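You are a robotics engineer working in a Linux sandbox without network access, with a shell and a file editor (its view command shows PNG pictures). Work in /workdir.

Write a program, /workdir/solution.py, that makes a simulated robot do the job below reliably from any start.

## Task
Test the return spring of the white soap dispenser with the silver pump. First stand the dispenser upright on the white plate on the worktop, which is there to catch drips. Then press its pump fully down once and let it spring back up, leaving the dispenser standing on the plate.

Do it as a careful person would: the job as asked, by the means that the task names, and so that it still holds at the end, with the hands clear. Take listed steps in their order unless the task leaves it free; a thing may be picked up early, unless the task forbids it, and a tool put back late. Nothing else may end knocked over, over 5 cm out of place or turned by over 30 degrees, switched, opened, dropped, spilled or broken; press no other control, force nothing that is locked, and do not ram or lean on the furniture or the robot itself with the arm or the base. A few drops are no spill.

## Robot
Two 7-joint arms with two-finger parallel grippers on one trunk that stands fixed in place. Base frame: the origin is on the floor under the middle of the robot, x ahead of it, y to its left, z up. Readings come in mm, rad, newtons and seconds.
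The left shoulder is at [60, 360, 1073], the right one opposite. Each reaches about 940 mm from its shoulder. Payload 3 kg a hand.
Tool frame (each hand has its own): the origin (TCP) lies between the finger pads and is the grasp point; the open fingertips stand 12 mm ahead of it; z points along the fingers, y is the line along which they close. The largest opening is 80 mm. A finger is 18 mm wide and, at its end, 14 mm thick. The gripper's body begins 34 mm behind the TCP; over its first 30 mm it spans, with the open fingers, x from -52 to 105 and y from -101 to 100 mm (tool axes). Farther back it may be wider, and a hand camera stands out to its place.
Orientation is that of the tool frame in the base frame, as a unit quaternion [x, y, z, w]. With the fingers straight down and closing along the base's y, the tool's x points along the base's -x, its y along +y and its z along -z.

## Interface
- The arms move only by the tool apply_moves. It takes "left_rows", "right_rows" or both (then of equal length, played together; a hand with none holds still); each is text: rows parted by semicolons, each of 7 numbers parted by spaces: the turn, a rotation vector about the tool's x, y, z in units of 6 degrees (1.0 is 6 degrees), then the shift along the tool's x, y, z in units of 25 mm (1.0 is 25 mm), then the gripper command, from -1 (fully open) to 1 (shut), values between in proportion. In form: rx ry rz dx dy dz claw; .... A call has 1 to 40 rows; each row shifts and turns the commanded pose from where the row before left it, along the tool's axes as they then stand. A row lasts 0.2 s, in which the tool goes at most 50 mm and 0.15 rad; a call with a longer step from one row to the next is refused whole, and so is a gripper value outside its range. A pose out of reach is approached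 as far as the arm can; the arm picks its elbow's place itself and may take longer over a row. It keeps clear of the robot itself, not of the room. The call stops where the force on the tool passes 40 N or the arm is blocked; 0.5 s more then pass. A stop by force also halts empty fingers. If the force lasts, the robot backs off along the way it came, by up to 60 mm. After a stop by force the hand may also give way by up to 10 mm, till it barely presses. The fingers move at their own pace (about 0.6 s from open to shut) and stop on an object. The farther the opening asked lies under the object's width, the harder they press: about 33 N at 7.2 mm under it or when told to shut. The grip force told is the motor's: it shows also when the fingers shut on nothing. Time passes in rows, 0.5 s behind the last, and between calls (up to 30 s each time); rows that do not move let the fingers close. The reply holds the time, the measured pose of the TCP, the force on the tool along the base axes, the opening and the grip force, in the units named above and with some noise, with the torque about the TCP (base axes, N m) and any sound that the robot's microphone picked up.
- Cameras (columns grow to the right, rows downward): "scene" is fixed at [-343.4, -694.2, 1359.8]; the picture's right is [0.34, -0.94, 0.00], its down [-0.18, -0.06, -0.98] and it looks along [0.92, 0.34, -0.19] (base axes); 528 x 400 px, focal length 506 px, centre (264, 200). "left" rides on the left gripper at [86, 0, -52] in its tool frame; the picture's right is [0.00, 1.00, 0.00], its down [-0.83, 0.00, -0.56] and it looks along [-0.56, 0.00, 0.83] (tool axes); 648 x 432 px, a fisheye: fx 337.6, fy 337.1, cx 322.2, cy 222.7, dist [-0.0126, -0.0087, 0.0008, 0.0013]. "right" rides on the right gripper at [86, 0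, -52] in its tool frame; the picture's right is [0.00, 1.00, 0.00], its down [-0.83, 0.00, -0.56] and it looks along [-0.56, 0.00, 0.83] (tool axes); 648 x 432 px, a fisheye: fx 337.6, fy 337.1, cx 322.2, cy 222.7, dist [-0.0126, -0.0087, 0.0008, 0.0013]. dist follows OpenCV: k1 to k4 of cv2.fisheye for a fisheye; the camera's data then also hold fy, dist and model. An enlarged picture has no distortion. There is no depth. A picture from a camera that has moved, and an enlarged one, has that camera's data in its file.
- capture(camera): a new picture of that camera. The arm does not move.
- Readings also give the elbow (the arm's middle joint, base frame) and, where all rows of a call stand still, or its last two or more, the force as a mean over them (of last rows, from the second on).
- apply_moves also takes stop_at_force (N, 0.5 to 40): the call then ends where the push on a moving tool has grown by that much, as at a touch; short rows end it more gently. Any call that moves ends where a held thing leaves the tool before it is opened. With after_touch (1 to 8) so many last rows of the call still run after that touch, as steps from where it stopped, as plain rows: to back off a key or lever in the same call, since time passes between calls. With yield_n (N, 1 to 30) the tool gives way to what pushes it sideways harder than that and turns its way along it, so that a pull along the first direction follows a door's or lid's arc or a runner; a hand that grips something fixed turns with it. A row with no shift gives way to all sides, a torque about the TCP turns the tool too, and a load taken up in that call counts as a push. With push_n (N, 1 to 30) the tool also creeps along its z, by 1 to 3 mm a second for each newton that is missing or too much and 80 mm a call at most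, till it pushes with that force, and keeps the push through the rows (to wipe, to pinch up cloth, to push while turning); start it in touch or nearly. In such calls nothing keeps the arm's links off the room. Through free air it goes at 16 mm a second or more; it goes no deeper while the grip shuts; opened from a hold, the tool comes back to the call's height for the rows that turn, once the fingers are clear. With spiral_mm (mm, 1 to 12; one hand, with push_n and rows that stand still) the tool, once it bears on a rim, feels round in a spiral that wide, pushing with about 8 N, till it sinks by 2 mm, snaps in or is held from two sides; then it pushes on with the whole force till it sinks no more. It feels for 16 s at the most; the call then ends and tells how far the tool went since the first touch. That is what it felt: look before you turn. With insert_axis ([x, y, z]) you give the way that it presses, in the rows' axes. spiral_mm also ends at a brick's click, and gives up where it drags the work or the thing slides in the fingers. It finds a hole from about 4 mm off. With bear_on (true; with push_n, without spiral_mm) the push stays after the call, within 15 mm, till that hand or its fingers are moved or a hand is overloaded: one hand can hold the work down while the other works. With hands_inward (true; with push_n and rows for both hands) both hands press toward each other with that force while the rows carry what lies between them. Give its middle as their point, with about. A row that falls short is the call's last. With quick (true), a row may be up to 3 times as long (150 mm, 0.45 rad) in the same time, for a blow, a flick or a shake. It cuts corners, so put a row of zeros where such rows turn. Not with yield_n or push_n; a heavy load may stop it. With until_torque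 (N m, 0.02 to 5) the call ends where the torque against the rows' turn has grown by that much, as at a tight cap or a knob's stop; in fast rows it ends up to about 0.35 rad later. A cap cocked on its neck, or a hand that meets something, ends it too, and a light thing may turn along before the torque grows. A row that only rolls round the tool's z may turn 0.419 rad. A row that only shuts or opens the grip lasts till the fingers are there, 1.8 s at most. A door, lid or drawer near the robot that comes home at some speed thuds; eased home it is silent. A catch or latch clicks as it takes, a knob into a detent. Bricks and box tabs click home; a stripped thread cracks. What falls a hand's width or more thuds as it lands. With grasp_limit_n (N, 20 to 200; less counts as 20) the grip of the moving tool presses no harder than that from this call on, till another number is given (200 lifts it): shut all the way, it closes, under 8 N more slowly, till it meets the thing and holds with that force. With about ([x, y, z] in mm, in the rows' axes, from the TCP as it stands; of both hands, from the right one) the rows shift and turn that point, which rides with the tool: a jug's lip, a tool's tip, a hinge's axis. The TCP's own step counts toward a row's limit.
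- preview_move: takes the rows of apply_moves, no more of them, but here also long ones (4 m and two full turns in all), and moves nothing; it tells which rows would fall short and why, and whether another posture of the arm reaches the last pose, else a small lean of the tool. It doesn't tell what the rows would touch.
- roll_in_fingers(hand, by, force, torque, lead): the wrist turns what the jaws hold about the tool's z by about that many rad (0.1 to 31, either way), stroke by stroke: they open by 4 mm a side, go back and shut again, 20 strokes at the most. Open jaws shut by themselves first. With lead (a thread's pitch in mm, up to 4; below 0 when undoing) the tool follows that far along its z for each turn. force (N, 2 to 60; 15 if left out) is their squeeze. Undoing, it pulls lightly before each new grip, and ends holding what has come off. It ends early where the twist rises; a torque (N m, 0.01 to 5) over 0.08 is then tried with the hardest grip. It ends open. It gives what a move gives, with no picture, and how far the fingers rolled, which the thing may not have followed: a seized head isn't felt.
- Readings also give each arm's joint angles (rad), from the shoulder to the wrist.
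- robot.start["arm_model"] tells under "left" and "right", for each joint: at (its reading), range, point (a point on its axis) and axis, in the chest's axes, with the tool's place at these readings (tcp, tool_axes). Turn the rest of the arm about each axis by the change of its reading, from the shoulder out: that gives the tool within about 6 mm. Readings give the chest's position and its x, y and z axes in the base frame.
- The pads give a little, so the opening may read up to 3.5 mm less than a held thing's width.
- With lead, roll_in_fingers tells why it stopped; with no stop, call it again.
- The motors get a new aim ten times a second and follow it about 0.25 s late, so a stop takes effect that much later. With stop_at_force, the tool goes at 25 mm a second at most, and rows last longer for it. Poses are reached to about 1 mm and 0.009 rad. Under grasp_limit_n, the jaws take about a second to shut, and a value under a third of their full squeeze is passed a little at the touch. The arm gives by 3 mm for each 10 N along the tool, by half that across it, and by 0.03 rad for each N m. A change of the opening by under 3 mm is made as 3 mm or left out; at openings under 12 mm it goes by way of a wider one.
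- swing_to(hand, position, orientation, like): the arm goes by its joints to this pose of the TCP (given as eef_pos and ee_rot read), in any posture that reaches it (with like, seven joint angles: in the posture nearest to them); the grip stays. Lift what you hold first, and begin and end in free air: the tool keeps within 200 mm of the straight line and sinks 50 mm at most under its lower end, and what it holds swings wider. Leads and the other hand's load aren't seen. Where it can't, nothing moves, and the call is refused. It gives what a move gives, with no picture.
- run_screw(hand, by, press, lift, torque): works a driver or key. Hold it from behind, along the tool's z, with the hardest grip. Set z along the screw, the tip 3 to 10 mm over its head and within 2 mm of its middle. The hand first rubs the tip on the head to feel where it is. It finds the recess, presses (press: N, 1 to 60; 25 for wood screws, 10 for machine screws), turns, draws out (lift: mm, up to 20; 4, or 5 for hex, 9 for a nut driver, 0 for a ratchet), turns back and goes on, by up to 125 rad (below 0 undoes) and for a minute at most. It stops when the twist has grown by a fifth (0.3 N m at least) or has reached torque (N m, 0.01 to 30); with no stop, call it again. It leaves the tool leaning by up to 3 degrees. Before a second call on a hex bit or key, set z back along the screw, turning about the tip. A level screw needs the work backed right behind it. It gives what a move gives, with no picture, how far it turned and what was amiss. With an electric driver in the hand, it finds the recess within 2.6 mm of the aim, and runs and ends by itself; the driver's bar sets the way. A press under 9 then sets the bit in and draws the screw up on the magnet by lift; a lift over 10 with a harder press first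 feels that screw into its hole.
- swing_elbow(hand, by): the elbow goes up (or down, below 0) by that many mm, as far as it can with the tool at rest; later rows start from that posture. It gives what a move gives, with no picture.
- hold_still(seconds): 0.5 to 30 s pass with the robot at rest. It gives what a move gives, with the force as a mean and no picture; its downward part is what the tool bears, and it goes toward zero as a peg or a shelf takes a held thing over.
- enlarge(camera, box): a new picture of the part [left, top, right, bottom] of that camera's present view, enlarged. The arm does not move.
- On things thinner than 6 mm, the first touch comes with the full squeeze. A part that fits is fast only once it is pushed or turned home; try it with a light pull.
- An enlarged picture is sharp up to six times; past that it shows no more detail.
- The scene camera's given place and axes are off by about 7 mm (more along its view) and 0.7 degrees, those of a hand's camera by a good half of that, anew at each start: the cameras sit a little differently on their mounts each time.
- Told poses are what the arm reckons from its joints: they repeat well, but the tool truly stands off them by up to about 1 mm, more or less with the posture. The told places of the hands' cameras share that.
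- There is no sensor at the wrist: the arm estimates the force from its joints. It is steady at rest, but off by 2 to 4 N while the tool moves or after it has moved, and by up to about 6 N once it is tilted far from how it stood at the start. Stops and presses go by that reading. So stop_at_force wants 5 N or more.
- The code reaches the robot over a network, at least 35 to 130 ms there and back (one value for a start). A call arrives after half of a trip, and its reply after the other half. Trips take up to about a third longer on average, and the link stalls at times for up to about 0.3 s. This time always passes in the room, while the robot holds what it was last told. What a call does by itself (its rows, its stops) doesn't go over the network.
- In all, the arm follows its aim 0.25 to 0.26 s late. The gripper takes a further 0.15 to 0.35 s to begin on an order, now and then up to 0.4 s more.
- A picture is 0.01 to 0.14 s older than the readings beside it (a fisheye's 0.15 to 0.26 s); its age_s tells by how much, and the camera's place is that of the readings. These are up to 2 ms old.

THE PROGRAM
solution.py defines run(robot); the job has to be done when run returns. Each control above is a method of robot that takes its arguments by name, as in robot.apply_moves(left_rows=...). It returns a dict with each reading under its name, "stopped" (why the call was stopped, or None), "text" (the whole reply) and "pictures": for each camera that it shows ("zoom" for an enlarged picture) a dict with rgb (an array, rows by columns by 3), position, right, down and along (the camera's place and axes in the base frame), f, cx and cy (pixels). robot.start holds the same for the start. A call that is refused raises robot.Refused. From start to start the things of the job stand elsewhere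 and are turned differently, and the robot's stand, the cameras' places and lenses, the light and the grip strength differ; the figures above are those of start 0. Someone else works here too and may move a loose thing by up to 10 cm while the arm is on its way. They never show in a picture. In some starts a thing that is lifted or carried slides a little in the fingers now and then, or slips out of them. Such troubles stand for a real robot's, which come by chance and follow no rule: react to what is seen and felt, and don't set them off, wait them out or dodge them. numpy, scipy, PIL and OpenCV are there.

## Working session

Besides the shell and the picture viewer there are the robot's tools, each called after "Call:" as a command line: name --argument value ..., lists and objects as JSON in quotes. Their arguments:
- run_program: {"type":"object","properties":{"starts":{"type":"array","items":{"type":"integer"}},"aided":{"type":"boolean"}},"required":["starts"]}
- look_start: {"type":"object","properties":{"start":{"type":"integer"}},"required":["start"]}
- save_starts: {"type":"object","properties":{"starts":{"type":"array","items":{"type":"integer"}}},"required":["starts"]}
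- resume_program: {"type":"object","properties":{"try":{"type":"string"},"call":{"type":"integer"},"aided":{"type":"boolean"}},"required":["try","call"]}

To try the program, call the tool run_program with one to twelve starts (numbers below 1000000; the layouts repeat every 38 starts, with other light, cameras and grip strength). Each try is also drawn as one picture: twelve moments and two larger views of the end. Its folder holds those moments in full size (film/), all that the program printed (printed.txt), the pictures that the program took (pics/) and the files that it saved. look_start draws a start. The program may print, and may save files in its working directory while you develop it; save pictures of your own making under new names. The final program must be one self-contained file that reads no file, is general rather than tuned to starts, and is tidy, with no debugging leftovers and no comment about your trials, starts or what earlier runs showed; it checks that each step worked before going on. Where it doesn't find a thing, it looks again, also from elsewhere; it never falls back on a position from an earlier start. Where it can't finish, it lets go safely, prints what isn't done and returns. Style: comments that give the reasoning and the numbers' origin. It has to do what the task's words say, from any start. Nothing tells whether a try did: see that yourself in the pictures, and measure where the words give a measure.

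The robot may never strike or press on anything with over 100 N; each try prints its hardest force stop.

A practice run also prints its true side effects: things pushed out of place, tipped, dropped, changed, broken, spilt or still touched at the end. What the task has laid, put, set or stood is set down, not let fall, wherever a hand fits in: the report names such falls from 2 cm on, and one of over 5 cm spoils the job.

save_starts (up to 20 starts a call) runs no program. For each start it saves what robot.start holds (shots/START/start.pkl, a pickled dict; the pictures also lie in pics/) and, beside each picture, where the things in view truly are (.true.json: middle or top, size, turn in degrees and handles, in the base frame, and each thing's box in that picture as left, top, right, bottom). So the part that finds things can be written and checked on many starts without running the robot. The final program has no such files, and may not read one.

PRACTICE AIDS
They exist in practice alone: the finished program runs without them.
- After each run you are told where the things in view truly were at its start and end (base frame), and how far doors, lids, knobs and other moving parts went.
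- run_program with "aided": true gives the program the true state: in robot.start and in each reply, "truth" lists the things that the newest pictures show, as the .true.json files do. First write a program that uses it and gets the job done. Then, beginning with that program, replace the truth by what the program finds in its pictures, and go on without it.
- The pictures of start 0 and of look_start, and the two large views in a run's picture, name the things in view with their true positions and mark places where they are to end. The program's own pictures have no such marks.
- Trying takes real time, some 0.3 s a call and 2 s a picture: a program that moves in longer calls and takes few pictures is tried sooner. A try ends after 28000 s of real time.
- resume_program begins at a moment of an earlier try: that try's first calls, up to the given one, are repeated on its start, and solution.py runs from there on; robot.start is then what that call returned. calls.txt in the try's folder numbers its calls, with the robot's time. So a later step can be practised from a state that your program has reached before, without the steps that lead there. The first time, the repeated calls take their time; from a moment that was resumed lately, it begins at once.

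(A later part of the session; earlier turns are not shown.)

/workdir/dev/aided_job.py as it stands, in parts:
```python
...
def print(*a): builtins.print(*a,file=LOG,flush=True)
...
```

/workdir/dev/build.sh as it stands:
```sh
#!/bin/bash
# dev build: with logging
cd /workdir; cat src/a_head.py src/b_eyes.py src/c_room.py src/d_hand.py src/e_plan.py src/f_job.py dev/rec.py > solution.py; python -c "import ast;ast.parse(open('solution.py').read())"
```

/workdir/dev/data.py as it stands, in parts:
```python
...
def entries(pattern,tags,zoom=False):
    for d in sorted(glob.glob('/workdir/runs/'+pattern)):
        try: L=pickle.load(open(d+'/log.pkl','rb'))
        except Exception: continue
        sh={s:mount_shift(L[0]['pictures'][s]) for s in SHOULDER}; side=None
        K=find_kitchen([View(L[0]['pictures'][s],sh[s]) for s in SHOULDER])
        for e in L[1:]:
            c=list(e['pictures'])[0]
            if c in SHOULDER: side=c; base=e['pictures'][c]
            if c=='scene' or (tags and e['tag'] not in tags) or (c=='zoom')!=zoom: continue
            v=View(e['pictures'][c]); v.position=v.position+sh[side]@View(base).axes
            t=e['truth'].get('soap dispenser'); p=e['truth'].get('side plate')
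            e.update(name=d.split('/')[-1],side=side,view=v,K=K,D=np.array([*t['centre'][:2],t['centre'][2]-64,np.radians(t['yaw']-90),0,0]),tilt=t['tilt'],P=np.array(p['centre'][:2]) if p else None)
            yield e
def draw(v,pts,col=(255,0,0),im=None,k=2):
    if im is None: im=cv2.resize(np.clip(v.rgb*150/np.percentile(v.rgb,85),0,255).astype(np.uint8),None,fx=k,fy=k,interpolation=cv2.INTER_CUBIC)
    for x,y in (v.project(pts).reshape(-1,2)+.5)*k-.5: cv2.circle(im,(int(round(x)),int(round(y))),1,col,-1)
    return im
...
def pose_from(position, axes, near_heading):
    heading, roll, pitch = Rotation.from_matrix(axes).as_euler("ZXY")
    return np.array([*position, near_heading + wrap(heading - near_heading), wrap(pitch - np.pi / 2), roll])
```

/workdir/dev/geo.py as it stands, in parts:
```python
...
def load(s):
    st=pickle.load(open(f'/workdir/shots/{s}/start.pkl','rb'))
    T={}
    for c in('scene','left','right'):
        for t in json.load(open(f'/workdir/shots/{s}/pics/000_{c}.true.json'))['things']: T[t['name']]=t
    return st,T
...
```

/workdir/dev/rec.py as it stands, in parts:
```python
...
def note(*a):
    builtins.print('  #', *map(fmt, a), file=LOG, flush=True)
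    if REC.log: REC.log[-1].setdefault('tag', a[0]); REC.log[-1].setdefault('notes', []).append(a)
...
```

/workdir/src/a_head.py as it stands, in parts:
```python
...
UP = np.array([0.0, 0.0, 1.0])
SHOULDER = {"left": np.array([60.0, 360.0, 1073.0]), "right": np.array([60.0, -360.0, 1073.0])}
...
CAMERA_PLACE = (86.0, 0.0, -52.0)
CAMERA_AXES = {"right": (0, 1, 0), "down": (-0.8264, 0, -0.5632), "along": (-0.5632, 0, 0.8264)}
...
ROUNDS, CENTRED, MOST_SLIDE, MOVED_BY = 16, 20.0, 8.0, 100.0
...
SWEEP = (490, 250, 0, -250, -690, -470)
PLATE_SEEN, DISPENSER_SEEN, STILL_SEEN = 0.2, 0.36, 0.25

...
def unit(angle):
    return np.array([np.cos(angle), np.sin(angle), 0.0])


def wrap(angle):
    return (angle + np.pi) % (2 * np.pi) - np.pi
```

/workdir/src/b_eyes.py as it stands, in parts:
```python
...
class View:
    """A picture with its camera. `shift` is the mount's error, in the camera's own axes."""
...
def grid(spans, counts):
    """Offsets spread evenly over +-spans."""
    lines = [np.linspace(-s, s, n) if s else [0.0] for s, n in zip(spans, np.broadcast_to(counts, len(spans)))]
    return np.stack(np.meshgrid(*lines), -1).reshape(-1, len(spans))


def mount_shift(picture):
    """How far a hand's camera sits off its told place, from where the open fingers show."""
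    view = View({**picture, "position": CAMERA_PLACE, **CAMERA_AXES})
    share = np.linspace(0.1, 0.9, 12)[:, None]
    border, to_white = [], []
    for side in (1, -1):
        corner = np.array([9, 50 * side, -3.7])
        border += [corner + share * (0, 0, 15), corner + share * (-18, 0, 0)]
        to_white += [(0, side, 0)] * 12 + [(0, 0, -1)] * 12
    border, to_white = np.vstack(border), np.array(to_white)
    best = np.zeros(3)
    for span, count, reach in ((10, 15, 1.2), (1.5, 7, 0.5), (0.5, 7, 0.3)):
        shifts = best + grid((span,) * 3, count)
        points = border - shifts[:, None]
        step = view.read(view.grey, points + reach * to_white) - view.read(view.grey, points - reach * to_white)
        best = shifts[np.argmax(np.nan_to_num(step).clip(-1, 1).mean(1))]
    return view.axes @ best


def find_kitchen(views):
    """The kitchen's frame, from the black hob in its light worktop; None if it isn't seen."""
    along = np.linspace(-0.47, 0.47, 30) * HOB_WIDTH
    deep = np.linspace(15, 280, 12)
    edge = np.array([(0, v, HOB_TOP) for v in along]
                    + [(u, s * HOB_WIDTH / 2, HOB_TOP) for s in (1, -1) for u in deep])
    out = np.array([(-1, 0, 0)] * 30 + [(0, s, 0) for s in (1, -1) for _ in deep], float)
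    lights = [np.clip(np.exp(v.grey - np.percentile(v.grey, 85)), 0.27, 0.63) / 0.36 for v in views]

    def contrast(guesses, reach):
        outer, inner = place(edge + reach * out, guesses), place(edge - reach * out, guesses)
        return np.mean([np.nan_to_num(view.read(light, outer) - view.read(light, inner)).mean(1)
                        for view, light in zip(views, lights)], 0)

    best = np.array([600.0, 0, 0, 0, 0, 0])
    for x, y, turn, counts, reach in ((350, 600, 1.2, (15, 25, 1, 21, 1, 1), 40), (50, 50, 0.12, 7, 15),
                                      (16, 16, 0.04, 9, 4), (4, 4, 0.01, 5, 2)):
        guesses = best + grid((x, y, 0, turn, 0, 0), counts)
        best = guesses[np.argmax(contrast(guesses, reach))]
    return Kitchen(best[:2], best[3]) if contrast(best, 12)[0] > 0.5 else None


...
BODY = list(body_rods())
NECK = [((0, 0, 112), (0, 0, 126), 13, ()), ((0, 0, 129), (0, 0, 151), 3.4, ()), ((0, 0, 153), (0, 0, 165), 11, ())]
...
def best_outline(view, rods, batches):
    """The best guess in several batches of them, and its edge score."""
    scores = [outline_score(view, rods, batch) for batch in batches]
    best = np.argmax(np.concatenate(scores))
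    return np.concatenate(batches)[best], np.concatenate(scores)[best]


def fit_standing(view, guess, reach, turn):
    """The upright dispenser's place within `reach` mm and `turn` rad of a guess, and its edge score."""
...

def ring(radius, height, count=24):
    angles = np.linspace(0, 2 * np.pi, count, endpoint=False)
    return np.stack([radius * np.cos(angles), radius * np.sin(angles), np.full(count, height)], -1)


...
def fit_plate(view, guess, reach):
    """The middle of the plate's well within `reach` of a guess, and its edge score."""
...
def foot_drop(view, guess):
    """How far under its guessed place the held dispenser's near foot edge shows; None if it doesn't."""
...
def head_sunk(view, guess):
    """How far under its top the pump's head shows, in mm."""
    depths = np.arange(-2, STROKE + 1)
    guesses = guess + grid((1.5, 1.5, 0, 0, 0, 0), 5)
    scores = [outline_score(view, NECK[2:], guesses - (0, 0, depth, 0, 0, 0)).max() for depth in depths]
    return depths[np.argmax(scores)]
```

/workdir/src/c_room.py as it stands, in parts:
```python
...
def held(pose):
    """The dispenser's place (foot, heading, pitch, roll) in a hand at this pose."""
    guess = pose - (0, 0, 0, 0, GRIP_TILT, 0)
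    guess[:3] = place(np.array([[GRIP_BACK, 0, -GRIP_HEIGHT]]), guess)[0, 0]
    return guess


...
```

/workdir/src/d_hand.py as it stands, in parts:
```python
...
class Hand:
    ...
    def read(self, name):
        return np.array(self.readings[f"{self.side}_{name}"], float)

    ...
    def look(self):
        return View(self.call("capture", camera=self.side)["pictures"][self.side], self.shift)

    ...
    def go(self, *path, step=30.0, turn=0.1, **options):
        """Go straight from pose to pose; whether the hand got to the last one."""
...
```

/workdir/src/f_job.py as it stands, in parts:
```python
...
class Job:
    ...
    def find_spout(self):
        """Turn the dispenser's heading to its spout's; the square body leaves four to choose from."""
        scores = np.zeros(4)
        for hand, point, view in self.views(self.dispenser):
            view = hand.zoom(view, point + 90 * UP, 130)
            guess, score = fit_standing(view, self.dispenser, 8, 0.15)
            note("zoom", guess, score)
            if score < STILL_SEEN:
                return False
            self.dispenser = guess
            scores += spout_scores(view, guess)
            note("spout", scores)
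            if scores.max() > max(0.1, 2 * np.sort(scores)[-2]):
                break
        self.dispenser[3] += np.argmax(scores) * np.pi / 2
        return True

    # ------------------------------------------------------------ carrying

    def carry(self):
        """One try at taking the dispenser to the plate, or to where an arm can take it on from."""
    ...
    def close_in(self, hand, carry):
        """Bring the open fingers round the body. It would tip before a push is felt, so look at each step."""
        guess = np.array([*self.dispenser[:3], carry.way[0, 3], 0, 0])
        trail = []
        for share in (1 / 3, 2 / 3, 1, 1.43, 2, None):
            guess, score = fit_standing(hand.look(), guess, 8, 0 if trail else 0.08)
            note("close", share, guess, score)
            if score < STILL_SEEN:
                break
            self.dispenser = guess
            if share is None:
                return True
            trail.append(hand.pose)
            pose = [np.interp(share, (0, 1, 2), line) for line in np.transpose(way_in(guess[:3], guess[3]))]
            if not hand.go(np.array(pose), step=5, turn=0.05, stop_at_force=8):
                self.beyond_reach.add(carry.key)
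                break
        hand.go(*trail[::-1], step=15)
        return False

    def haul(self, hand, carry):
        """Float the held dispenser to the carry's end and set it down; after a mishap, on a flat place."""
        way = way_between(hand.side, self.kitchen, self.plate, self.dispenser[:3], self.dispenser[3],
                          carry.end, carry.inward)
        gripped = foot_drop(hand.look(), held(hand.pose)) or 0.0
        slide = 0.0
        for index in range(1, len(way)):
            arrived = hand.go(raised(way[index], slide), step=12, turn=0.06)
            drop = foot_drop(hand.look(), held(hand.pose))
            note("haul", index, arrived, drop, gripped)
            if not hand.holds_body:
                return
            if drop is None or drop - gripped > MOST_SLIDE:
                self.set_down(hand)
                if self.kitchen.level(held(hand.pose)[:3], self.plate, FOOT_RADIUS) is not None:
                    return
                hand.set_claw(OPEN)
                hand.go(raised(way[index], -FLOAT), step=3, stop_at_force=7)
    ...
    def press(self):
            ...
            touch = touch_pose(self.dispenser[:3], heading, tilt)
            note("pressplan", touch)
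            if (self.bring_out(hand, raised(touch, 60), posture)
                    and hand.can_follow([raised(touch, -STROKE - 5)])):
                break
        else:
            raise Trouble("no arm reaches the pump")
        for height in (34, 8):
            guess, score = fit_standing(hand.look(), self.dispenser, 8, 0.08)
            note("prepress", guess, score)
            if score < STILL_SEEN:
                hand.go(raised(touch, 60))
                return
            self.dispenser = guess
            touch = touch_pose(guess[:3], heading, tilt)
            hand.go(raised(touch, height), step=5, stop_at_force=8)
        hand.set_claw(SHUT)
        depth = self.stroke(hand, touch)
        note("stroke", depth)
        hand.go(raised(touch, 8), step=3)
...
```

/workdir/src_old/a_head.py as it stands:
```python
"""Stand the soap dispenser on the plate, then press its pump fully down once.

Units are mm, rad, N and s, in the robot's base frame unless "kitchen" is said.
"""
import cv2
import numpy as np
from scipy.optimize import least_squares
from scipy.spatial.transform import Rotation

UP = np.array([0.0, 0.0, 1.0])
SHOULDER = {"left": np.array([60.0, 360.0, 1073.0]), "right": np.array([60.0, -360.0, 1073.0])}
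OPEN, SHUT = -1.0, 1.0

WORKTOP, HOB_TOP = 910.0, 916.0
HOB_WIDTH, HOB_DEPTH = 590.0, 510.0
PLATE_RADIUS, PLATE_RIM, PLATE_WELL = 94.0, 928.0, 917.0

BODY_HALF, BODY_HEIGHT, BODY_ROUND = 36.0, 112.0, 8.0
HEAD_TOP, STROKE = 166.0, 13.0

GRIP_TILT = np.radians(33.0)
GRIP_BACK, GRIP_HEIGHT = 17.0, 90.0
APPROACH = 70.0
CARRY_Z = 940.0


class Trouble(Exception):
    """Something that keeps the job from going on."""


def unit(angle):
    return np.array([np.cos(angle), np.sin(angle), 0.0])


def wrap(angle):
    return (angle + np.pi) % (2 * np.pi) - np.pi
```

```bash
cd /workdir; cat > dev/t_mount.py <<'E'
exec(open('/workdir/dev/data.py').read())
import json
for d in ('010_start40','010_start38'):
    L=pickle.load(open(f'/workdir/runs/{d}/log.pkl','rb'))
    print(d,'start',[mount_shift(L[0]['pictures'][s]).round(1) for s in SHOULDER])
    for e in L[1:9]:
        c=list(e['pictures'])[0]
        if c in SHOULDER: print(e['n'],e.get('tag'),c,mount_shift(e['pictures'][c]).round(1))
L=pickle.load(open(f'/workdir/runs/010_start40/log.pkl','rb'))
ims=[]
for pic in (L[0]['pictures']['left'],L[6]['pictures']['left']):
    sh=mount_shift(pic); v=View({**pic,"position": CAMERA_PLACE, **CAMERA_AXES},sh)
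    share = np.linspace(0.1, 0.9, 12)[:, None]; b=[]
    for side in (1,-1):
        corner = np.array([9, 50 * side, -3.7]); b+=[corner + share * (0, 0, 15), corner + share * (-18, 0, 0)]
    ims.append(draw(v,np.vstack(b),k=2)[440:,100:1200])
cv2.imwrite('/tmp/s.png',np.vstack(ims)[...,::-1])
E
python dev/t_mount.py
```

```text
010_start40 start [array([-6.4, -7.2,  3.6]), array([-3.8,  0.5,  6.6])]
3 plate left [-6.4 -7.3  3.8]
6 disp left [-0.9 -3.4 11.2]
8 None left [-0.9 -3.3 11.1]
12 close left [-0.9 -3.3 11.1]
14 close left [-0.9 -3.4 11.2]
18 plate left [-6.4 -7.3  3.8]
21 disp left [-0.9 -3.3 11.1]
010_start38 start [array([ 1.8, -3.8, -5.9]), array([-2.9, -3.3, -8.3])]
3 plate left [ 1.9 -3.9 -5.7]
6 disp right [-2.9 -3.5 -8.4]
8 None right [-2.9 -3.3 -8.3]
12 close right [-2.7 -3.4 -8.3]
14 close right [-2.7 -3.3 -8.2]
16 close right [-2.7 -3.4 -8.3]
18 close right [-2.7 -3.4 -8.3]
```

View /tmp/s.png

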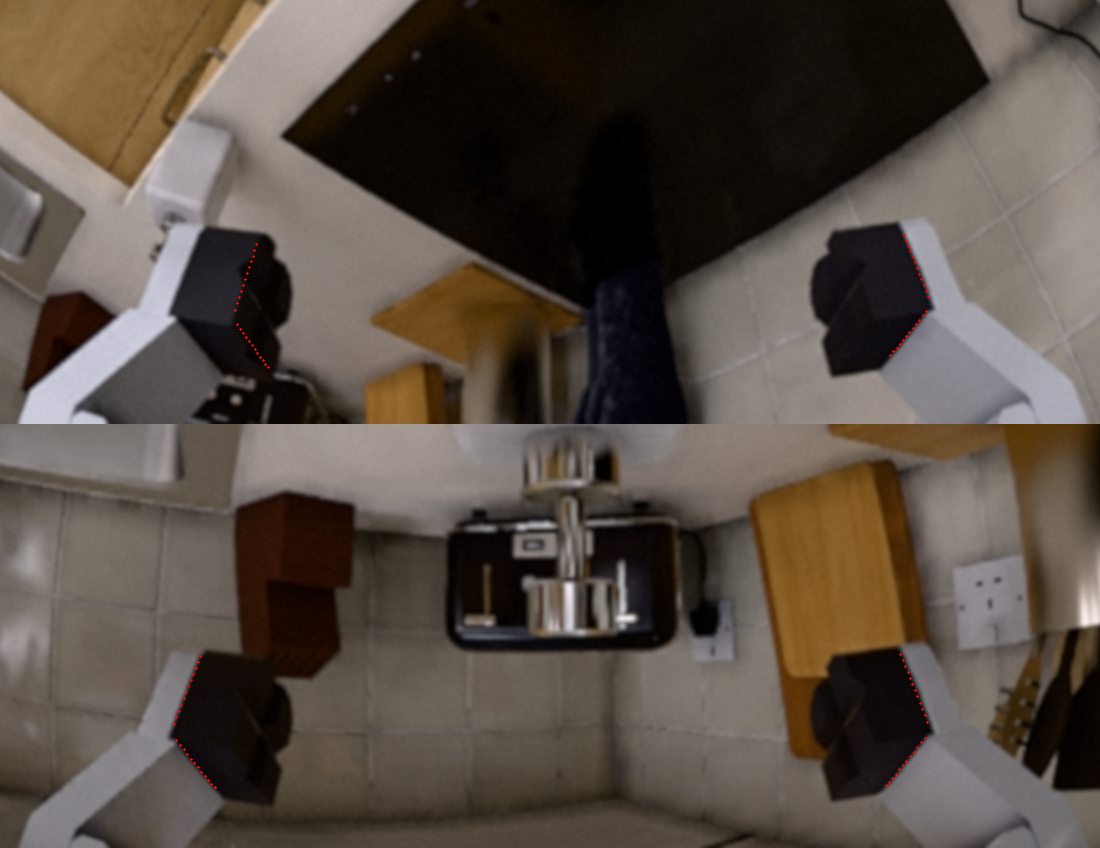

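```bash
cd /workdir; python - <<'E'
s=open('src/b_eyes.py').read()
a=s.index('    best = np.zeros(3)\n    for span, count, reach'); b=s.index('def find_kitchen')
s=s[:a]+'''    best = np.zeros(3)
    for spans, count, reach in (((15, 15, 26), 25, 1.2), ((1.5, 1.5, 2.5), 9, 0.5), ((0.5, 0.5, 0.7), 7, 0.3)):
        shifts = best + grid(spans, count)
        points = border - (shifts @ view.axes)[:, None]
        step = view.read(view.grey, points + reach * to_white) - view.read(view.grey, points - reach * to_white)
        lines = np.nan_to_num(step).clip(-1, 1).reshape(len(shifts), 4, -1).mean(2)
        best = shifts[np.argmax(lines.mean(1) + lines.min(1))]
    return best


'''+s[b:]
open('src/b_eyes.py','w').write(s)
E
cat > dev/t_mount.py <<'E'
exec(open('/workdir/dev/data.py').read())
for d in sorted(glob.glob('/workdir/runs/*/log.pkl')):
    L=pickle.load(open(d,'rb')); S={s:[mount_shift(L[0]['pictures'][s])] for s in SHOULDER}
    for e in L[1:30]:
        c=list(e['pictures'])[0]
        if c in SHOULDER and e['read'][c+'_finger_gap']>79 and len(S[c])<6: S[c].append(mount_shift(e['pictures'][c]))
    print(d.split('/')[-2],*[f"{np.median(v,0).round(1)} dev {np.abs(v-np.median(v,0)).max():.1f}" for v in S.values()])
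E
python dev/t_mount.py; cat dev/geo.py | head -20
```

```text
006_start1 [ 2.8 -2.5 -2.7] dev 0.1 [ 4.  -4.1 -0.2] dev 0.2
006_start2 [ 2.7 -1.4  9.1] dev 0.2 [-4.3 -3.3 -1.7] dev 0.1
007_start0 [-0.8  3.5 -0.9] dev 0.1 [-1.6 -3.7 -4.6] dev 0.2
007_start1 [ 2.9 -2.5 -2.6] dev 0.0 [ 4.  -4.1 -0.2] dev 0.2
007_start13 [ 0.7  1.7 -4.6] dev 0.3 [-1.8 -1.4 -5.2] dev 0.3
007_start18 [-1.5  0.2 -2.6] dev 0.2 [-0.5 -1.1  1.5] dev 0.2
007_start21 [ 0.5  0.  -3. ] dev 0.2 [ 0.1  1.  -7.1] dev 0.4
007_start22 [-3.4 -3.1  3.2] dev 0.1 [-2.7 -6.4  0.9] dev 0.2
007_start5 [ 0.4 -1.5 -1. ] dev 0.2 [-0.7 -0.7 -0.4] dev 0.1
007_start9 [-0.9 -3.  -5. ] dev 0.2 [0.1 0.  3.4] dev 0.1
010_start38 [ 1.8 -3.9 -5.9] dev 0.2 [-2.7 -3.4 -8.3] dev 0.2
010_start40 [-0.9 -3.2 11.2] dev 0.2 [-3.9  0.4  6.5] dev 0.0
import numpy as np, cv2, pickle, json
def load(s):
    st=pickle.load(open(f'/workdir/shots/{s}/start.pkl','rb'))
    T={}
    for c in('scene','left','right'):
        for t in json.load(open(f'/workdir/shots/{s}/pics/000_{c}.true.json'))['things']: T[t['name']]=t
    return st,T
def loadpic(path):
    p=json.load(open(path.replace('.png','.json')))
    p={k:(np.array(v) if isinstance(v,list) else v) for k,v in p.items()}
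    p['rgb']=cv2.imread(path)[:,:,::-1].copy()
    return p
def project(p,X):
    X=np.asarray(X,float)-p['position']
    x,y,z=X@p['right'],X@p['down'],X@p['along']
    if p.get('model')=='fisheye':
        r=np.hypot(x,y)+1e-9; t=np.arctan2(r,z); k=p['dist']; t2=t*t
        s=t*(1+t2*(k[0]+t2*(k[1]+t2*(k[2]+t2*k[3]))))/r
        return np.stack([p['f']*x*s+p['cx'],p['fy']*y*s+p['cy']],-1)
    z=np.maximum(z,1e-3)
```

Call:
save_starts --starts '[76,77,78,79,80,81,82,83,84,85,86,87,88,89,90,91,92,93,94,95]'

```text
shots/76: start.pkl, pics/000_scene.true.json, pics/000_right.true.json, pics/000_left.true.json
shots/77: start.pkl, pics/000_scene.true.json, pics/000_right.true.json, pics/000_left.true.json
shots/78: start.pkl, pics/000_scene.true.json, pics/000_right.true.json, pics/000_left.true.json
shots/79: start.pkl, pics/000_scene.true.json, pics/000_right.true.json, pics/000_left.true.json
shots/80: start.pkl, pics/000_scene.true.json, pics/000_right.true.json, pics/000_left.true.json
shots/81: start.pkl, pics/000_scene.true.json, pics/000_right.true.json, pics/000_left.true.json
shots/82: start.pkl, pics/000_scene.true.json, pics/000_right.true.json, pics/000_left.true.json
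shots/83: start.pkl, pics/000_scene.true.json, pics/000_right.true.json, pics/000_left.true.json
shots/84: start.pkl, pics/000_scene.true.json, pics/000_right.true.json, pics/000_left.true.json
shots/85: start.pkl, pics/000_scene.true.json, pics/000_right.true.json, pics/000_left.true.json
shots/86: start.pkl, pics/000_scene.true.json, pics/000_right.true.json, pics/000_left.true.json
shots/87: start.pkl, pics/000_scene.true.json, pics/000_right.true.json, pics/000_left.true.json
shots/88: start.pkl, pics/000_scene.true.json, pics/000_right.true.json, pics/000_left.true.json
shots/89: start.pkl, pics/000_scene.true.json, pics/000_right.true.json, pics/000_left.true.json
shots/90: start.pkl, pics/000_scene.true.json, pics/000_right.true.json, pics/000_left.true.json
shots/91: start.pkl, pics/000_scene.true.json, pics/000_right.true.json, pics/000_left.true.json
shots/92: start.pkl, pics/000_scene.true.json, pics/000_right.true.json, pics/000_left.true.json
shots/93: start.pkl, pics/000_scene.true.json, pics/000_right.true.json, pics/000_left.true.json
shots/94: start.pkl, pics/000_scene.true.json, pics/000_right.true.json, pics/000_left.true.json
shots/95: start.pkl, pics/000_scene.true.json, pics/000_right.true.json, pics/000_left.true.json
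```

```bash
cd /workdir; cat > dev/t_mount2.py <<'E'
exec(open('/workdir/dev/data.py').read())
from geo import load
import inspect
Q=[];S=[]
for s in [*range(28),*range(76,96)]:
    st,T=load(s); V=[]
    for c in SHOULDER:
        pic=st['pictures'][c]; sh=mount_shift(pic); v=View({**pic,"position": CAMERA_PLACE, **CAMERA_AXES},sh)
        share = np.linspace(0.1, 0.9, 12)[:, None]; b=[]; w=[]
        for side in (1,-1):
            corner = np.array([9, 50 * side, -3.7]); b+=[corner + share * (0, 0, 15), corner + share * (-18, 0, 0)]; w+=[(0, side, 0)] * 12 + [(0, 0, -1)] * 12
        b=np.vstack(b)[None]; w=np.array(w); q=(v.read(v.grey,b+.5*w)-v.read(v.grey,b-.5*w)).reshape(4,-1).mean(1).min(); Q.append(q); S.append(sh); V.append(View(pic,sh))
    K=find_kitchen(V)
    if K is None: print('no kitchen',s)
    elif s>=76:
        _,o,a,_,_=pickle.load(open('/workdir/dev/lay.pkl','rb'))[s-76]; print(s,(K.origin[:2]-o[:2]).round(),round(np.degrees(K.angle-a),1),end='; ')
print(); print(np.sort(Q)[:8],np.median(Q)); print(np.mean(S,0),np.std(S,0),np.abs(S).max(0))
E
python dev/t_mount2.py
cat > dev/t_close.py <<'E'
exec(open('/workdir/dev/data.py').read())
rng=np.random.default_rng(0); n={}
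for e in entries(sys.argv[1],('close','prepress','sunk')):
    a=e['notes'][0]; key=(e['name'],a[0],a[1] if a[0]=='close' else 0); n[key]=n.get(key,0)+1
    if n[key]>1 and a[0]=='close': continue
    D=e['D'].copy(); h=pose_from(np.zeros(3),Rotation.from_quat(e['read'][e['side']+'_ee_rot']).as_matrix(),0)[3]; D[3]=h+wrap(4*(D[3]-h))/4
    g,s=fit_standing(e['view'],D,8,0); d=g[:3]-D[:3]
    neg=[fit_standing(e['view'],D+np.r_[rng.uniform(25,100)*unit(rng.uniform(0,7)),0,0,0],8,0)[1] for _ in range(12)]
    print(key,'ahead %.1f side %.1f score %.2f neg %.2f'%(d@unit(h),d@unit(h+np.pi/2),s,max(neg)), head_sunk(e['view'],g) if a[0]!='close' else '')
E
python dev/t_close.py '010*'; grep -E "# (down|press|prepress|stroke|sunk)" runs/010_start38/log.txt
```

```text
76 [-8. -7.] -0.3; 77 [ 8. -2.] -0.3; 78 [4. 4.] 0.0; 79 [5. 4.] 0.3; 80 [ 0. -2.] -0.6; 81 [-6.  4.] 0.6; 82 [4. 7.] 0.0; 83 [-4. -8.] 0.3; 84 [ 2. -5.] -0.3; 85 [4. 0.] 0.0; 86 [-3. -2.] -0.6; 87 [ 6. -1.] 0.3; 88 [-2. -4.] -0.6; 89 [ 4. -2.] 0.9; 90 [-6.  0.] 0.0; 91 [ 0. -2.] -0.6; 92 [0. 0.] -0.3; 93 [0. 2.] 0.0; 94 [0. 1.] 0.3; 95 [-2.  6.] 0.3; 
[0.64 0.69 0.71 0.72 0.73 0.73 0.73 0.74] 0.9000436
[ 0.42 -1.54 -0.55] [2.58 2.34 4.62] [ 6.08  7.33 11.85]
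  # down 915.92 [701.47, 301.94, 917.0]
  # pressplan [705.8, 306.6, 1096.1, 24.9, 82.0, 0.0]
  # prepress [700.3, 303.5, 917.0, 29.7, 0.0, 0.0] 0.50
  # prepress [699.8, 303.5, 917.0, 29.5, 0.0, 0.0] 0.49
  # stroke 13.64
  # sunk 1.00Traceback (most recent call last):
  File "/workdir/dev/t_close.py", line 3, in <module>
    for e in entries(sys.argv[1],('close','prepress','sunk')):
             ~~~~~~~^^^^^^^^^^^^^^^^^^^^^^^^^^^^^^^^^^^^^^^^^
  File "<string>", line 14, in entries
KeyError: 'tag'
```

```bash
cd /workdir; sed -i "s/e\['tag'\] not in tags/e.get('tag') not in tags/" dev/data.py; python dev/t_close.py '010*'; sed -i 's/corner = np.array(\[9, 50 \* side, -3.7\])/corner = np.array([7.6, 50 * side, -4.1])/' src/b_eyes.py; echo; python dev/t_close.py '010*'
```

```text
('010_start38', 'close', 0.3333333333333333) ahead -2.1 side -0.2 score 0.43 neg 0.19 
('010_start38', 'close', 0.6666666666666666) ahead -1.6 side -0.2 score 0.41 neg 0.20 
('010_start38', 'close', 1) ahead 1.1 side -0.4 score 0.43 neg 0.21 
('010_start38', 'close', 1.43) ahead 2.8 side -0.7 score 0.45 neg 0.24 
('010_start38', 'close', 2) ahead 1.2 side -0.4 score 0.43 neg 0.18 
('010_start38', 'close', None) ahead 6.7 side 2.8 score 0.22 neg 0.17 
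('010_start38', 'prepress', 0) ahead -0.3 side 1.9 score 0.50 neg 0.09 -2.0
('010_start38', 'prepress', 0) ahead -0.5 side 1.5 score 0.49 neg 0.12 -2.0
('010_start38', 'sunk', 0) ahead 0.0 side 1.2 score 0.53 neg 0.10 2.0
('010_start40', 'close', 0.3333333333333333) ahead -0.9 side -0.8 score 0.37 neg 0.14 
('010_start40', 'close', 0.6666666666666666) ahead -0.3 side -0.6 score 0.26 neg 0.14 

('010_start38', 'close', 0.3333333333333333) ahead 0.1 side -0.5 score 0.48 neg 0.18 
('010_start38', 'close', 0.6666666666666666) ahead 0.6 side -0.4 score 0.43 neg 0.18 
('010_start38', 'close', 1) ahead -0.4 side -0.6 score 0.40 neg 0.27 
('010_start38', 'close', 1.43) ahead -1.0 side -0.1 score 0.46 neg 0.25 
('010_start38', 'close', 2) ahead -1.0 side -1.2 score 0.34 neg 0.15 
('010_start38', 'close', None) ahead 7.2 side 2.9 score 0.27 neg 0.17 
('010_start38', 'prepress', 0) ahead 0.9 side 1.9 score 0.50 neg 0.09 2.0
('010_start38', 'prepress', 0) ahead 0.9 side 1.9 score 0.50 neg 0.12 -2.0
('010_start38', 'sunk', 0) ahead 1.8 side 1.5 score 0.53 neg 0.10 -2.0
('010_start40', 'close', 0.3333333333333333) ahead 0.9 side -0.9 score 0.42 neg 0.12 
('010_start40', 'close', 0.6666666666666666) ahead 1.2 side -0.1 score 0.31 neg 0.16 
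```

```bash
cd /workdir; python - <<'E'
s=open('src/b_eyes.py').read()
s=s.replace('''def ring(radius''','''def still_there(view, guess, turn):
    """The dispenser's place near a guess; None if it doesn't show there, or shows better where it may have been moved."""
    found, score = fit_standing(view, guess, 8, turn)
    tile = grid((8, 8, 0, 0, 0, 0), 9)
    others = [found + shift + tile for shift in grid((108, 108, 0, 0, 0, 0), 13)
              if 20 < np.linalg.norm(shift) < MOVED_BY + 15
              and np.linalg.norm(found[:3] + shift[:3] + 55 * UP - view.position) > 110]
    rival = best_outline(view, BODY + NECK, others)[1]
    note("still", found, score, rival)
    return found if score > max(STILL_SEEN, rival) else None


def ring(radius''')
open('src/b_eyes.py','w').write(s)
s=open('src/a_head.py').read()
s=s.replace("0.2, 0.36, 0.25","0.2, 0.36, 0.2")
open('src/a_head.py','w').write(s)
s=open('src/f_job.py').read()
s=s.replace('''            guess, score = fit_standing(view, self.dispenser, 8, 0.15)
            note("zoom", guess, score)
            if score < STILL_SEEN:
                return False
''','''            guess = still_there(view, self.dispenser, 0.15)
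            if guess is None:
                return False
''')
s=s.replace('''        for share in (1 / 3, 2 / 3, 1, 1.43, 2, None):
            guess, score = fit_standing(hand.look(), guess, 8, 0 if trail else 0.08)
            note("close", share, guess, score)
            if score < STILL_SEEN:
                break
            self.dispenser = guess
            if share is None:
                return True
''','''        for share in (1 / 3, 2 / 3, 1, 1.43, 2):
            view = hand.look()
            note("close", share)
            guess = still_there(view, guess, 0 if trail else 0.08)
            if guess is None:
                break
            self.dispenser = guess
''')
s=s.replace('''                break
        hand.go(*trail[::-1], step=15)
''','''                break
        else:
            return True
        hand.go(*trail[::-1], step=15)
''')
s=s.replace('''        gripped = foot_drop(hand.look(), held(hand.pose)) or 0.0
        slide = 0.0
''','''        gripped = foot_drop(hand.look(), held(hand.pose))
        note("gripped", gripped)
        if gripped is None:
            return
        slide = 0.0
''')
s=s.replace('''            guess, score = fit_standing(hand.look(), self.dispenser, 8, 0.08)
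            note("prepress", guess, score)
            if score < STILL_SEEN:
''','''            view = hand.look()
            note("prepress")
            guess = still_there(view, self.dispenser, 0.08)
            if guess is None:
''')
open('src/f_job.py','w').write(s)
E
dev/build.sh; cat > dev/show.sh <<'E'
#!/bin/bash
# compact view of runs' logs
for d in /workdir/runs/$1; do echo "== $(basename $d): $(cat $d/printed.txt | tail -1 | cut -c1-120)"; awk '
/# plan/ {printf "PLAN %s %s in%s | ",$3,$4,$NF}
/# still/ {printf "%s/%s ",$(NF-1),$NF}
/# plate/ {printf "P%s ",$NF}
/# disp/ {printf "D%s ",$NF}
/# gripped/ {g=$3; printf "G%s ",$3}
/# haul/ {if($4!="True"||$5=="None"||$5-g>2.5||g-$5>2.5) printf "h%s:%s:%s ",$3,substr($4,1,1),$5}
/# down/ {printf "down%s ",$3}
/# (stroke|sunk)/ {printf "%s%s ",$2,$3}
/REFUSED/ {printf "REFUSED "}
/preview/ {if($0!~/every row/) printf "NOPREV "}
/Traceback/ {printf "TRACEBACK "}
END{print ""}' $d/log.txt; done
E
chmod +x dev/show.sh
```

```text
(no output)
```

Call:
run_program --starts '[40,39,41,51,56,60]' --aided true

```text
start 40: the program ran to its end; ended at 158 s after 110 calls; force stops 0; side effects: none; picture: runs/012_start40/film.png
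truly, at the start (base frame, mm): soap dispenser middle [767.0, 47.0, 974.0], turned 73.0 degrees; side plate middle [206.0, 774.0, 919.0], turned 45.0 degrees; soap pump middle [779.0, 44.0, 1067.0], slid to -0.0 (shut 0.0, open 13.0)
truly, at the end (base frame, mm): soap dispenser middle [207.0, 771.0, 981.0], turned -160.0 degrees; side plate middle [206.0, 774.0, 919.0], turned 45.0 degrees; soap pump middle [203.0, 783.0, 1074.0], slid to -0.0 (shut 0.0, open 13.0); front right ring key middle [501.0, 433.0, 916.0], slid to -0.0 (shut 0.0, open 2.0); back left ring key middle [536.0, 397.0, 916.0], slid to -0.0 (shut 0.0, open 2.0); back right ring key middle [571.0, 362.0, 916.0], slid to -0.0 (shut 0.0, open 2.0)
truly, parts that move: soap pump slides from 0 (shut) to 13 (open) mm: -0 at the start, -0 to -0 on the way, -0 at the end; kettle lid turns from 0 (shut) to 80 (open) degrees: -0 at the start, -0 to -0 on the way, -0 at the end; front left ring key slides from 0 (shut) to 2 (open) mm: -0 at the start, -0 to -0 on the way, -0 at the end; front right ring key slides from 0 (shut) to 2 (open) mm: -0 at the start, -0 to -0 on the way, -0 at the end; back left ring key slides from 0 (shut) to 2 (open) mm: -0 at the start, -0 to -0 on the way, -0 at the end; back right ring key slides from 0 (shut) to 2 (open) mm: -0 at the start, -0 to -0 on the way, -0 at the end; hob power key slides from 0 (shut) to 2 (open) mm: -0 at the start, -0 to -0 on the way, -0 at the end; hob plus key slides from 0 (shut) to 2 (open) mm: -0 at the start, -0 to -0 on the way, -0 at the end
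Not done: standing the dispenser on the plate and pressing the pump: the plate isn't seen.

start 39: the program ran to its end; ended at 140 s after 119 calls; force stops 0; side effects: none; picture: runs/012_start39/film.png
truly, at the start (base frame, mm): soap dispenser middle [665.0, -604.0, 974.0], turned -9.0 degrees; side plate middle [537.0, 362.0, 919.0], turned 171.0 degrees; soap pump middle [663.0, -616.0, 1067.0], slid to -0.0 (shut 0.0, open 13.0); hob power key middle [560.0, -328.0, 916.0], slid to -0.0 (shut 0.0, open 2.0); front right ring key middle [560.0, -48.0, 916.0], slid to -0.0 (shut 0.0, open 2.0)
truly, at the end (base frame, mm): soap dispenser middle [535.0, 363.0, 981.0], turned 77.0 degrees; side plate middle [537.0, 362.0, 919.0], turned 171.0 degrees; soap pump middle [546.0, 360.0, 1074.0], slid to -0.0 (shut 0.0, open 13.0); hob power key middle [560.0, -328.0, 916.0], slid to -0.0 (shut 0.0, open 2.0); hob plus key middle [560.0, -268.0, 916.0], slid to -0.0 (shut 0.0, open 2.0)
truly, parts that move: soap pump slides from 0 (shut) to 13 (open) mm: -0 at the start, -0 to 13 on the way, -0 at the end; hob power key slides from 0 (shut) to 2 (open) mm: -0 at the start, -0 to -0 on the way, -0 at the end; front right ring key slides from 0 (shut) to 2 (open) mm: -0 at the start, -0 to -0 on the way, -0 at the end; hob plus key slides from 0 (shut) to 2 (open) mm: -0 at the start, -0 to -0 on the way, -0 at the end; kettle lid turns from 0 (shut) to 80 (open) degrees: -0 at the start, -0 to -0 on the way, -0 at the end; cutlery drawer slides from 0 (shut) to 404 (open) mm: 0 at the start, 0 to 0 on the way, 0 at the end; hob minus key slides from 0 (shut) to 2 (open) mm: -0 at the start, -0 to -0 on the way, -0 at the end; spare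 socket switch turns from 0 (shut) to 16 (open) degrees: 0 at the start, 0 to 0 on the way, 0 at the end
Done: the dispenser stands on the plate; its pump was pressed once and sprang back.

start 41: the program ran to its end; ended at 188 s after 123 calls; force stops 0; side effects: none; picture: runs/012_start41/film.png
truly, at the start (base frame, mm): soap dispenser middle [795.0, 2.0, 974.0], turned 153.0 degrees; side plate middle [288.0, 716.0, 919.0], turned -127.0 degrees; soap pump middle [801.0, 13.0, 1067.0], slid to -0.0 (shut 0.0, open 13.0)
truly, at the end (base frame, mm): soap dispenser middle [292.0, 716.0, 981.0], turned -148.0 degrees; side plate middle [288.0, 716.0, 919.0], turned -127.0 degrees; soap pump middle [285.0, 726.0, 1074.0], slid to -0.0 (shut 0.0, open 13.0); front left ring key middle [465.0, 397.0, 916.0], slid to -0.0 (shut 0.0, open 2.0); front right ring key middle [501.0, 362.0, 916.0], slid to -0.0 (shut 0.0, open 2.0); back left ring key middle [536.0, 327.0, 916.0], slid to -0.0 (shut 0.0, open 2.0); back right ring key middle [571.0, 291.0, 916.0], slid to -0.0 (shut 0.0, open 2.0)
truly, parts that move: soap pump slides from 0 (shut) to 13 (open) mm: -0 at the start, -0 to -0 on the way, -0 at the end; kettle lid turns from 0 (shut) to 80 (open) degrees: -0 at the start, -0 to -0 on the way, -0 at the end; front left ring key slides from 0 (shut) to 2 (open) mm: -0 at the start, -0 to -0 on the way, -0 at the end; front right ring key slides from 0 (shut) to 2 (open) mm: -0 at the start, -0 to -0 on the way, -0 at the end; back left ring key slides from 0 (shut) to 2 (open) mm: -0 at the start, -0 to -0 on the way, -0 at the end; back right ring key slides from 0 (shut) to 2 (open) mm: -0 at the start, -0 to -0 on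 the way, -0 at the end; hob power key slides from 0 (shut) to 2 (open) mm: -0 at the start, -0 to -0 on the way, -0 at the end; hob plus key slides from 0 (shut) to 2 (open) mm: -0 at the start, -0 to -0 on the way, -0 at the end
Not done: standing the dispenser on the plate and pressing the pump: the plate isn't seen.

start 51: the program ran to its end; ended at 193 s after 149 calls; force stops 0; side effects: none; picture: runs/012_start51/film.png
truly, at the start (base frame, mm): soap dispenser middle [612.0, -488.0, 974.0], turned -118.0 degrees; side plate middle [634.0, 456.0, 919.0], turned 88.0 degrees; soap pump middle [601.0, -482.0, 1067.0], slid to -0.0 (shut 0.0, open 13.0); front left ring key middle [560.0, 2.0, 916.0], slid to -0.0 (shut 0.0, open 2.0); front right ring key middle [560.0, -48.0, 916.0], slid to -0.0 (shut 0.0, open 2.0); hob power key middle [560.0, -328.0, 916.0], slid to -0.0 (shut 0.0, open 2.0); hob plus key middle [560.0, -268.0, 916.0], slid to -0.0 (shut 0.0, open 2.0); hob minus key middle [560.0, -228.0, 916.0], slid to -0.0 (shut 0.0, open 2.0); back left ring key middle [560.0, -98.0, 916.0], slid to -0.0 (shut 0.0, open 2.0); back right ring key middle [560.0, -148.0, 916.0], slid to -0.0 (shut 0.0, open 2.0)
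truly, at the end (base frame, mm): soap dispenser middle [632.0, 458.0, 981.0], turned -105.0 degrees; side plate middle [634.0, 456.0, 919.0], turned 88.0 degrees; soap pump middle [621.0, 461.0, 1074.0], slid to -0.0 (shut 0.0, open 13.0); hob power key middle [560.0, -328.0, 916.0], slid to -0.0 (shut 0.0, open 2.0); hob plus key middle [560.0, -268.0, 916.0], slid to -0.0 (shut 0.0, open 2.0)
truly, parts that move: soap pump slides from 0 (shut) to 13 (open) mm: -0 at the start, -0 to 13 on the way, -0 at the end; front left ring key slides from 0 (shut) to 2 (open) mm: -0 at the start, -0 to -0 on the way, -0 at the end; front right ring key slides from 0 (shut) to 2 (open) mm: -0 at the start, -0 to -0 on the way, -0 at the end; hob power key slides from 0 (shut) to 2 (open) mm: -0 at the start, -0 to -0 on the way, -0 at the end; hob plus key slides from 0 (shut) to 2 (open) mm: -0 at the start, -0 to -0 on the way, -0 at the end; hob minus key slides from 0 (shut) to 2 (open) mm: -0 at the start, -0 to -0 on the way, -0 at the end; back left ring key slides from 0 (shut) to 2 (open) mm: -0 at the start, -0 to -0 on the way, -0 at the end; back right ring key slides from 0 (shut) to 2 (open) mm: -0 at the start, -0 to -0 on the way, -0 at the end
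Done: the dispenser stands on the plate; its pump was pressed once and sprang back.

start 56: the program ran to its end; ended at 229 s after 176 calls; force stops 0; side effects: none; picture: runs/012_start56/film.png
truly, at the start (base frame, mm): soap dispenser middle [617.0, -761.0, 974.0], turned -116.0 degrees; side plate middle [726.0, 325.0, 919.0], turned 147.0 degrees; soap pump middle [606.0, -756.0, 1067.0], slid to -0.0 (shut 0.0, open 13.0)
truly, at the end (base frame, mm): soap dispenser middle [724.0, 324.0, 981.0], turned 37.0 degrees; side plate middle [726.0, 325.0, 919.0], turned 147.0 degrees; soap pump middle [731.0, 315.0, 1074.0], slid to -0.0 (shut 0.0, open 13.0)
truly, parts that move: soap pump slides from 0 (shut) to 13 (open) mm: -0 at the start, -0 to 13 on the way, -0 at the end; microwave start key slides from 0 (shut) to 2 (open) mm: -0 at the start, -0 to -0 on the way, -0 at the end; microwave power dial turns from 0 (shut) to 120 (open) degrees: 120 at the start, 120 to 120 on the way, 120 at the end; kettle lid turns from 0 (shut) to 80 (open) degrees: -0 at the start, -0 to -0 on the way, -0 at the end; hob power key slides from 0 (shut) to 2 (open) mm: -0 at the start, -0 to -0 on the way, -0 at the end; cutlery drawer slides from 0 (shut) to 404 (open) mm: 0 at the start, 0 to 0 on the way, 0 at the end; hob plus key slides from 0 (shut) to 2 (open) mm: -0 at the start, -0 to -0 on the way, -0 at the end; left browning dial turns from 0 (shut) to 180 (open) degrees: 60 at the start, 60 to 60 on the way, 60 at the end
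Done: the dispenser stands on the plate; its pump was pressed once and sprang back.

start 60: the program ran to its end; ended at 214 s after 165 calls; force stops 0; side effects: none; picture: runs/012_start60/film.png
truly, at the start (base frame, mm): soap dispenser middle [725.0, -491.0, 974.0], turned 7.0 degrees; side plate middle [669.0, 447.0, 919.0], turned -164.0 degrees; soap pump middle [726.0, -503.0, 1067.0], slid to -0.0 (shut 0.0, open 13.0); hob power key middle [560.0, -328.0, 916.0], slid to -0.0 (shut 0.0, open 2.0); turner middle [912.0, -488.0, 1073.0], turned -175.0 degrees; slotted spoon middle [910.0, -509.0, 1071.0], turned -161.0 degrees; hob plus key middle [560.0, -268.0, 916.0], slid to -0.0 (shut 0.0, open 2.0); wooden spoon middle [903.0, -499.0, 1076.0], turned -93.0 degrees; hob minus key middle [560.0, -228.0, 916.0], slid to -0.0 (shut 0.0, open 2.0); pasta server middle [931.0, -544.0, 1065.0], turned -157.0 degrees
truly, at the end (base frame, mm): soap dispenser middle [669.0, 444.0, 981.0], turned 74.0 degrees; side plate middle [669.0, 447.0, 919.0], turned -164.0 degrees; soap pump middle [680.0, 441.0, 1074.0], slid to -0.0 (shut 0.0, open 13.0); hob power key middle [560.0, -328.0, 916.0], slid to -0.0 (shut 0.0, open 2.0); hob plus key middle [560.0, -268.0, 916.0], slid to -0.0 (shut 0.0, open 2.0)
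truly, parts that move: soap pump slides from 0 (shut) to 13 (open) mm: -0 at the start, -0 to 13 on the way, -0 at the end; hob power key slides from 0 (shut) to 2 (open) mm: -0 at the start, -0 to -0 on the way, -0 at the end; hob plus key slides from 0 (shut) to 2 (open) mm: -0 at the start, -0 to -0 on the way, -0 at the end; hob minus key slides from 0 (shut) to 2 (open) mm: -0 at the start, -0 to -0 on the way, -0 at the end; kettle lid turns from 0 (shut) to 80 (open) degrees: -0 at the start, -0 to -0 on the way, -0 at the end; cutlery drawer slides from 0 (shut) to 404 (open) mm: 0 at the start, 0 to 0 on the way, 0 at the end; kettle drawer slides from 0 (shut) to 404 (open) mm: 0 at the start, 0 to 0 on the way, 0 at the end; spare socket switch turns from 0 (shut) to 16 (open) degrees: 0 at the start, 0 to 0 on the way, 0 at the end
Done: the dispenser stands on the plate; its pump was pressed once and sprang back.
```

```bash
cd /workdir; dev/show.sh '012*'; cat > dev/t_plate.py <<'E'
exec(open('/workdir/dev/data.py').read())
ims=[]
for pat in ('012_start40','012_start41'):
    E=list(entries(pat,('plate',)))
    for e in E[1:4]:
        v=e['view']; P=np.r_[e['P'],917]; g,s=fit_plate(v,P,6); print(pat,e['n'],g-P,s,e['notes'][0][1:])
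        im=draw(v,P+ring(95,11,30),k=1); ims.append(im[:330,130:520])
cv2.imwrite('/tmp/s.png',np.vstack([np.hstack(ims[:3]),np.hstack(ims[3:])])[...,::-1])
E
python dev/t_plate.py
```

```text
== 012_start39: Done: the dispenser stands on the plate; its pump was pressed once and sprang back.
P0.70 D0.53 0.57/0.15 PLAN right 0.74 in20.00 | 0.58/0.19 0.50/0.21 0.48/0.21 0.52/0.28 0.46/0.26 G0.00 down916.38 P0.49 D0.41 0.47/0.17 0.51/0.19 stroke12.44 sunk-1.00 P0.53 D0.44 
== 012_start40: Not done: standing the dispenser on the plate and pressing the pump: the plate isn't seen.
P0.70 D0.54 0.58/0.18 PLAN left 1.92 in-40.00 | 0.40/0.17 0.08/0.40 P0.70 D0.15 D0.33 D0.36 0.48/0.13 PLAN left 2.28 in-40.00 | 0.47/0.19 0.36/0.19 0.42/0.20 0.41/0.21 0.35/0.18 G0.50 down915.75 P0.16 P0.14 P0.13 
== 012_start41: Not done: standing the dispenser on the plate and pressing the pump: the plate isn't seen.
P0.71 D0.35 D0.22 D0.16 D0.16 D0.43 0.52/0.17 PLAN right 3.58 in20.00 | 0.52/0.20 0.51/0.23 0.48/0.24 0.38/0.23 0.33/0.16 G0.25 down916.10 P0.70 D0.63 0.70/0.19 PLAN left 1.68 in-65.00 | 0.67/0.18 0.62/0.19 0.47/0.23 0.51/0.24 0.46/0.19 G1.25 down916.61 P0.18 P0.16 P0.17 
== 012_start51: Done: the dispenser stands on the plate; its pump was pressed once and sprang back.
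P0.68 D0.52 0.50/0.15 0.57/0.22 PLAN right 3.63 in20.00 | 0.57/0.19 0.51/0.23 0.39/0.22 0.51/0.24 0.49/0.23 G1.25 down916.14 P0.71 D0.57 0.54/0.22 PLAN left 1.81 in-65.00 | 0.52/0.22 0.41/0.21 0.42/0.20 0.52/0.32 0.48/0.25 G-0.50 down915.13 P0.56 D0.52 0.29/0.13 0.39/0.18 stroke13.29 sunk2.00 P0.55 D0.50 
== 012_start56: Done: the dispenser stands on the plate; its pump was pressed once and sprang back.
P0.64 D0.48 0.49/0.15 PLAN right 3.15 in-40.00 | 0.48/0.27 0.43/0.29 0.06/0.37 P0.73 D0.15 D0.45 0.55/0.19 PLAN right 3.22 in-40.00 | 0.52/0.25 0.41/0.21 0.34/0.19 0.41/0.26 0.40/0.19 G2.25 down916.51 P0.73 D0.59 0.60/0.17 PLAN left 1.23 in-40.00 | 0.62/0.19 0.59/0.20 0.50/0.21 0.53/0.22 0.53/0.23 G0.25 down916.69 P0.55 D0.49 0.47/0.15 0.48/0.15 stroke13.34 sunk-2.00 P0.54 D0.46 
== 012_start60: Done: the dispenser stands on the plate; its pump was pressed once and sprang back.
P0.66 D0.50 0.55/0.17 PLAN right 3.25 in20.00 | 0.56/0.17 0.47/0.18 0.14/0.37 P0.73 D0.20 D0.58 0.63/0.19 PLAN right 3.23 in20.00 | 0.54/0.15 0.47/0.18 0.40/0.25 0.43/0.21 0.43/0.24 G0.25 down916.06 P0.70 D0.59 0.61/0.22 PLAN left 1.34 in-65.00 | 0.55/0.19 0.45/0.20 0.41/0.22 0.53/0.23 0.50/0.24 G0.00 down915.78 P0.56 D0.49 0.27/0.10 0.35/0.14 stroke12.99 sunk1.00 P0.55 D0.51 
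012_start40 18 [ 1.2  -2.87  0.  ] 0.6997409866261061 (array([207.69, 770.86, 917.  ]), np.float64(0.703553900746173))
012_start40 103 [-8.2 -8.2  0. ] 0.0 (array([1216.76,  113.37,  917.  ]), np.float64(0.1642718222776687))
012_start40 106 [ 8.2 -8.2  0. ] 0.1069646655062068 (array([1213.82,  106.02,  917.  ]), np.float64(0.13698242812761866))
012_start41 57 [ 1.93 -0.47  0.  ] 0.7039395727921016 (array([289.96, 716.19, 917.  ]), np.float64(0.701227277199193))
012_start41 116 [-8.2 -8.2  0. ] 0.0 (array([1206.24,   44.71,  917.  ]), np.float64(0.17885973726477117))
012_start41 119 [-0.47  5.27  0.  ] 0.11973488808518731 (array([1232.02,   12.31,  917.  ]), np.float64(0.16493964523215918))
```

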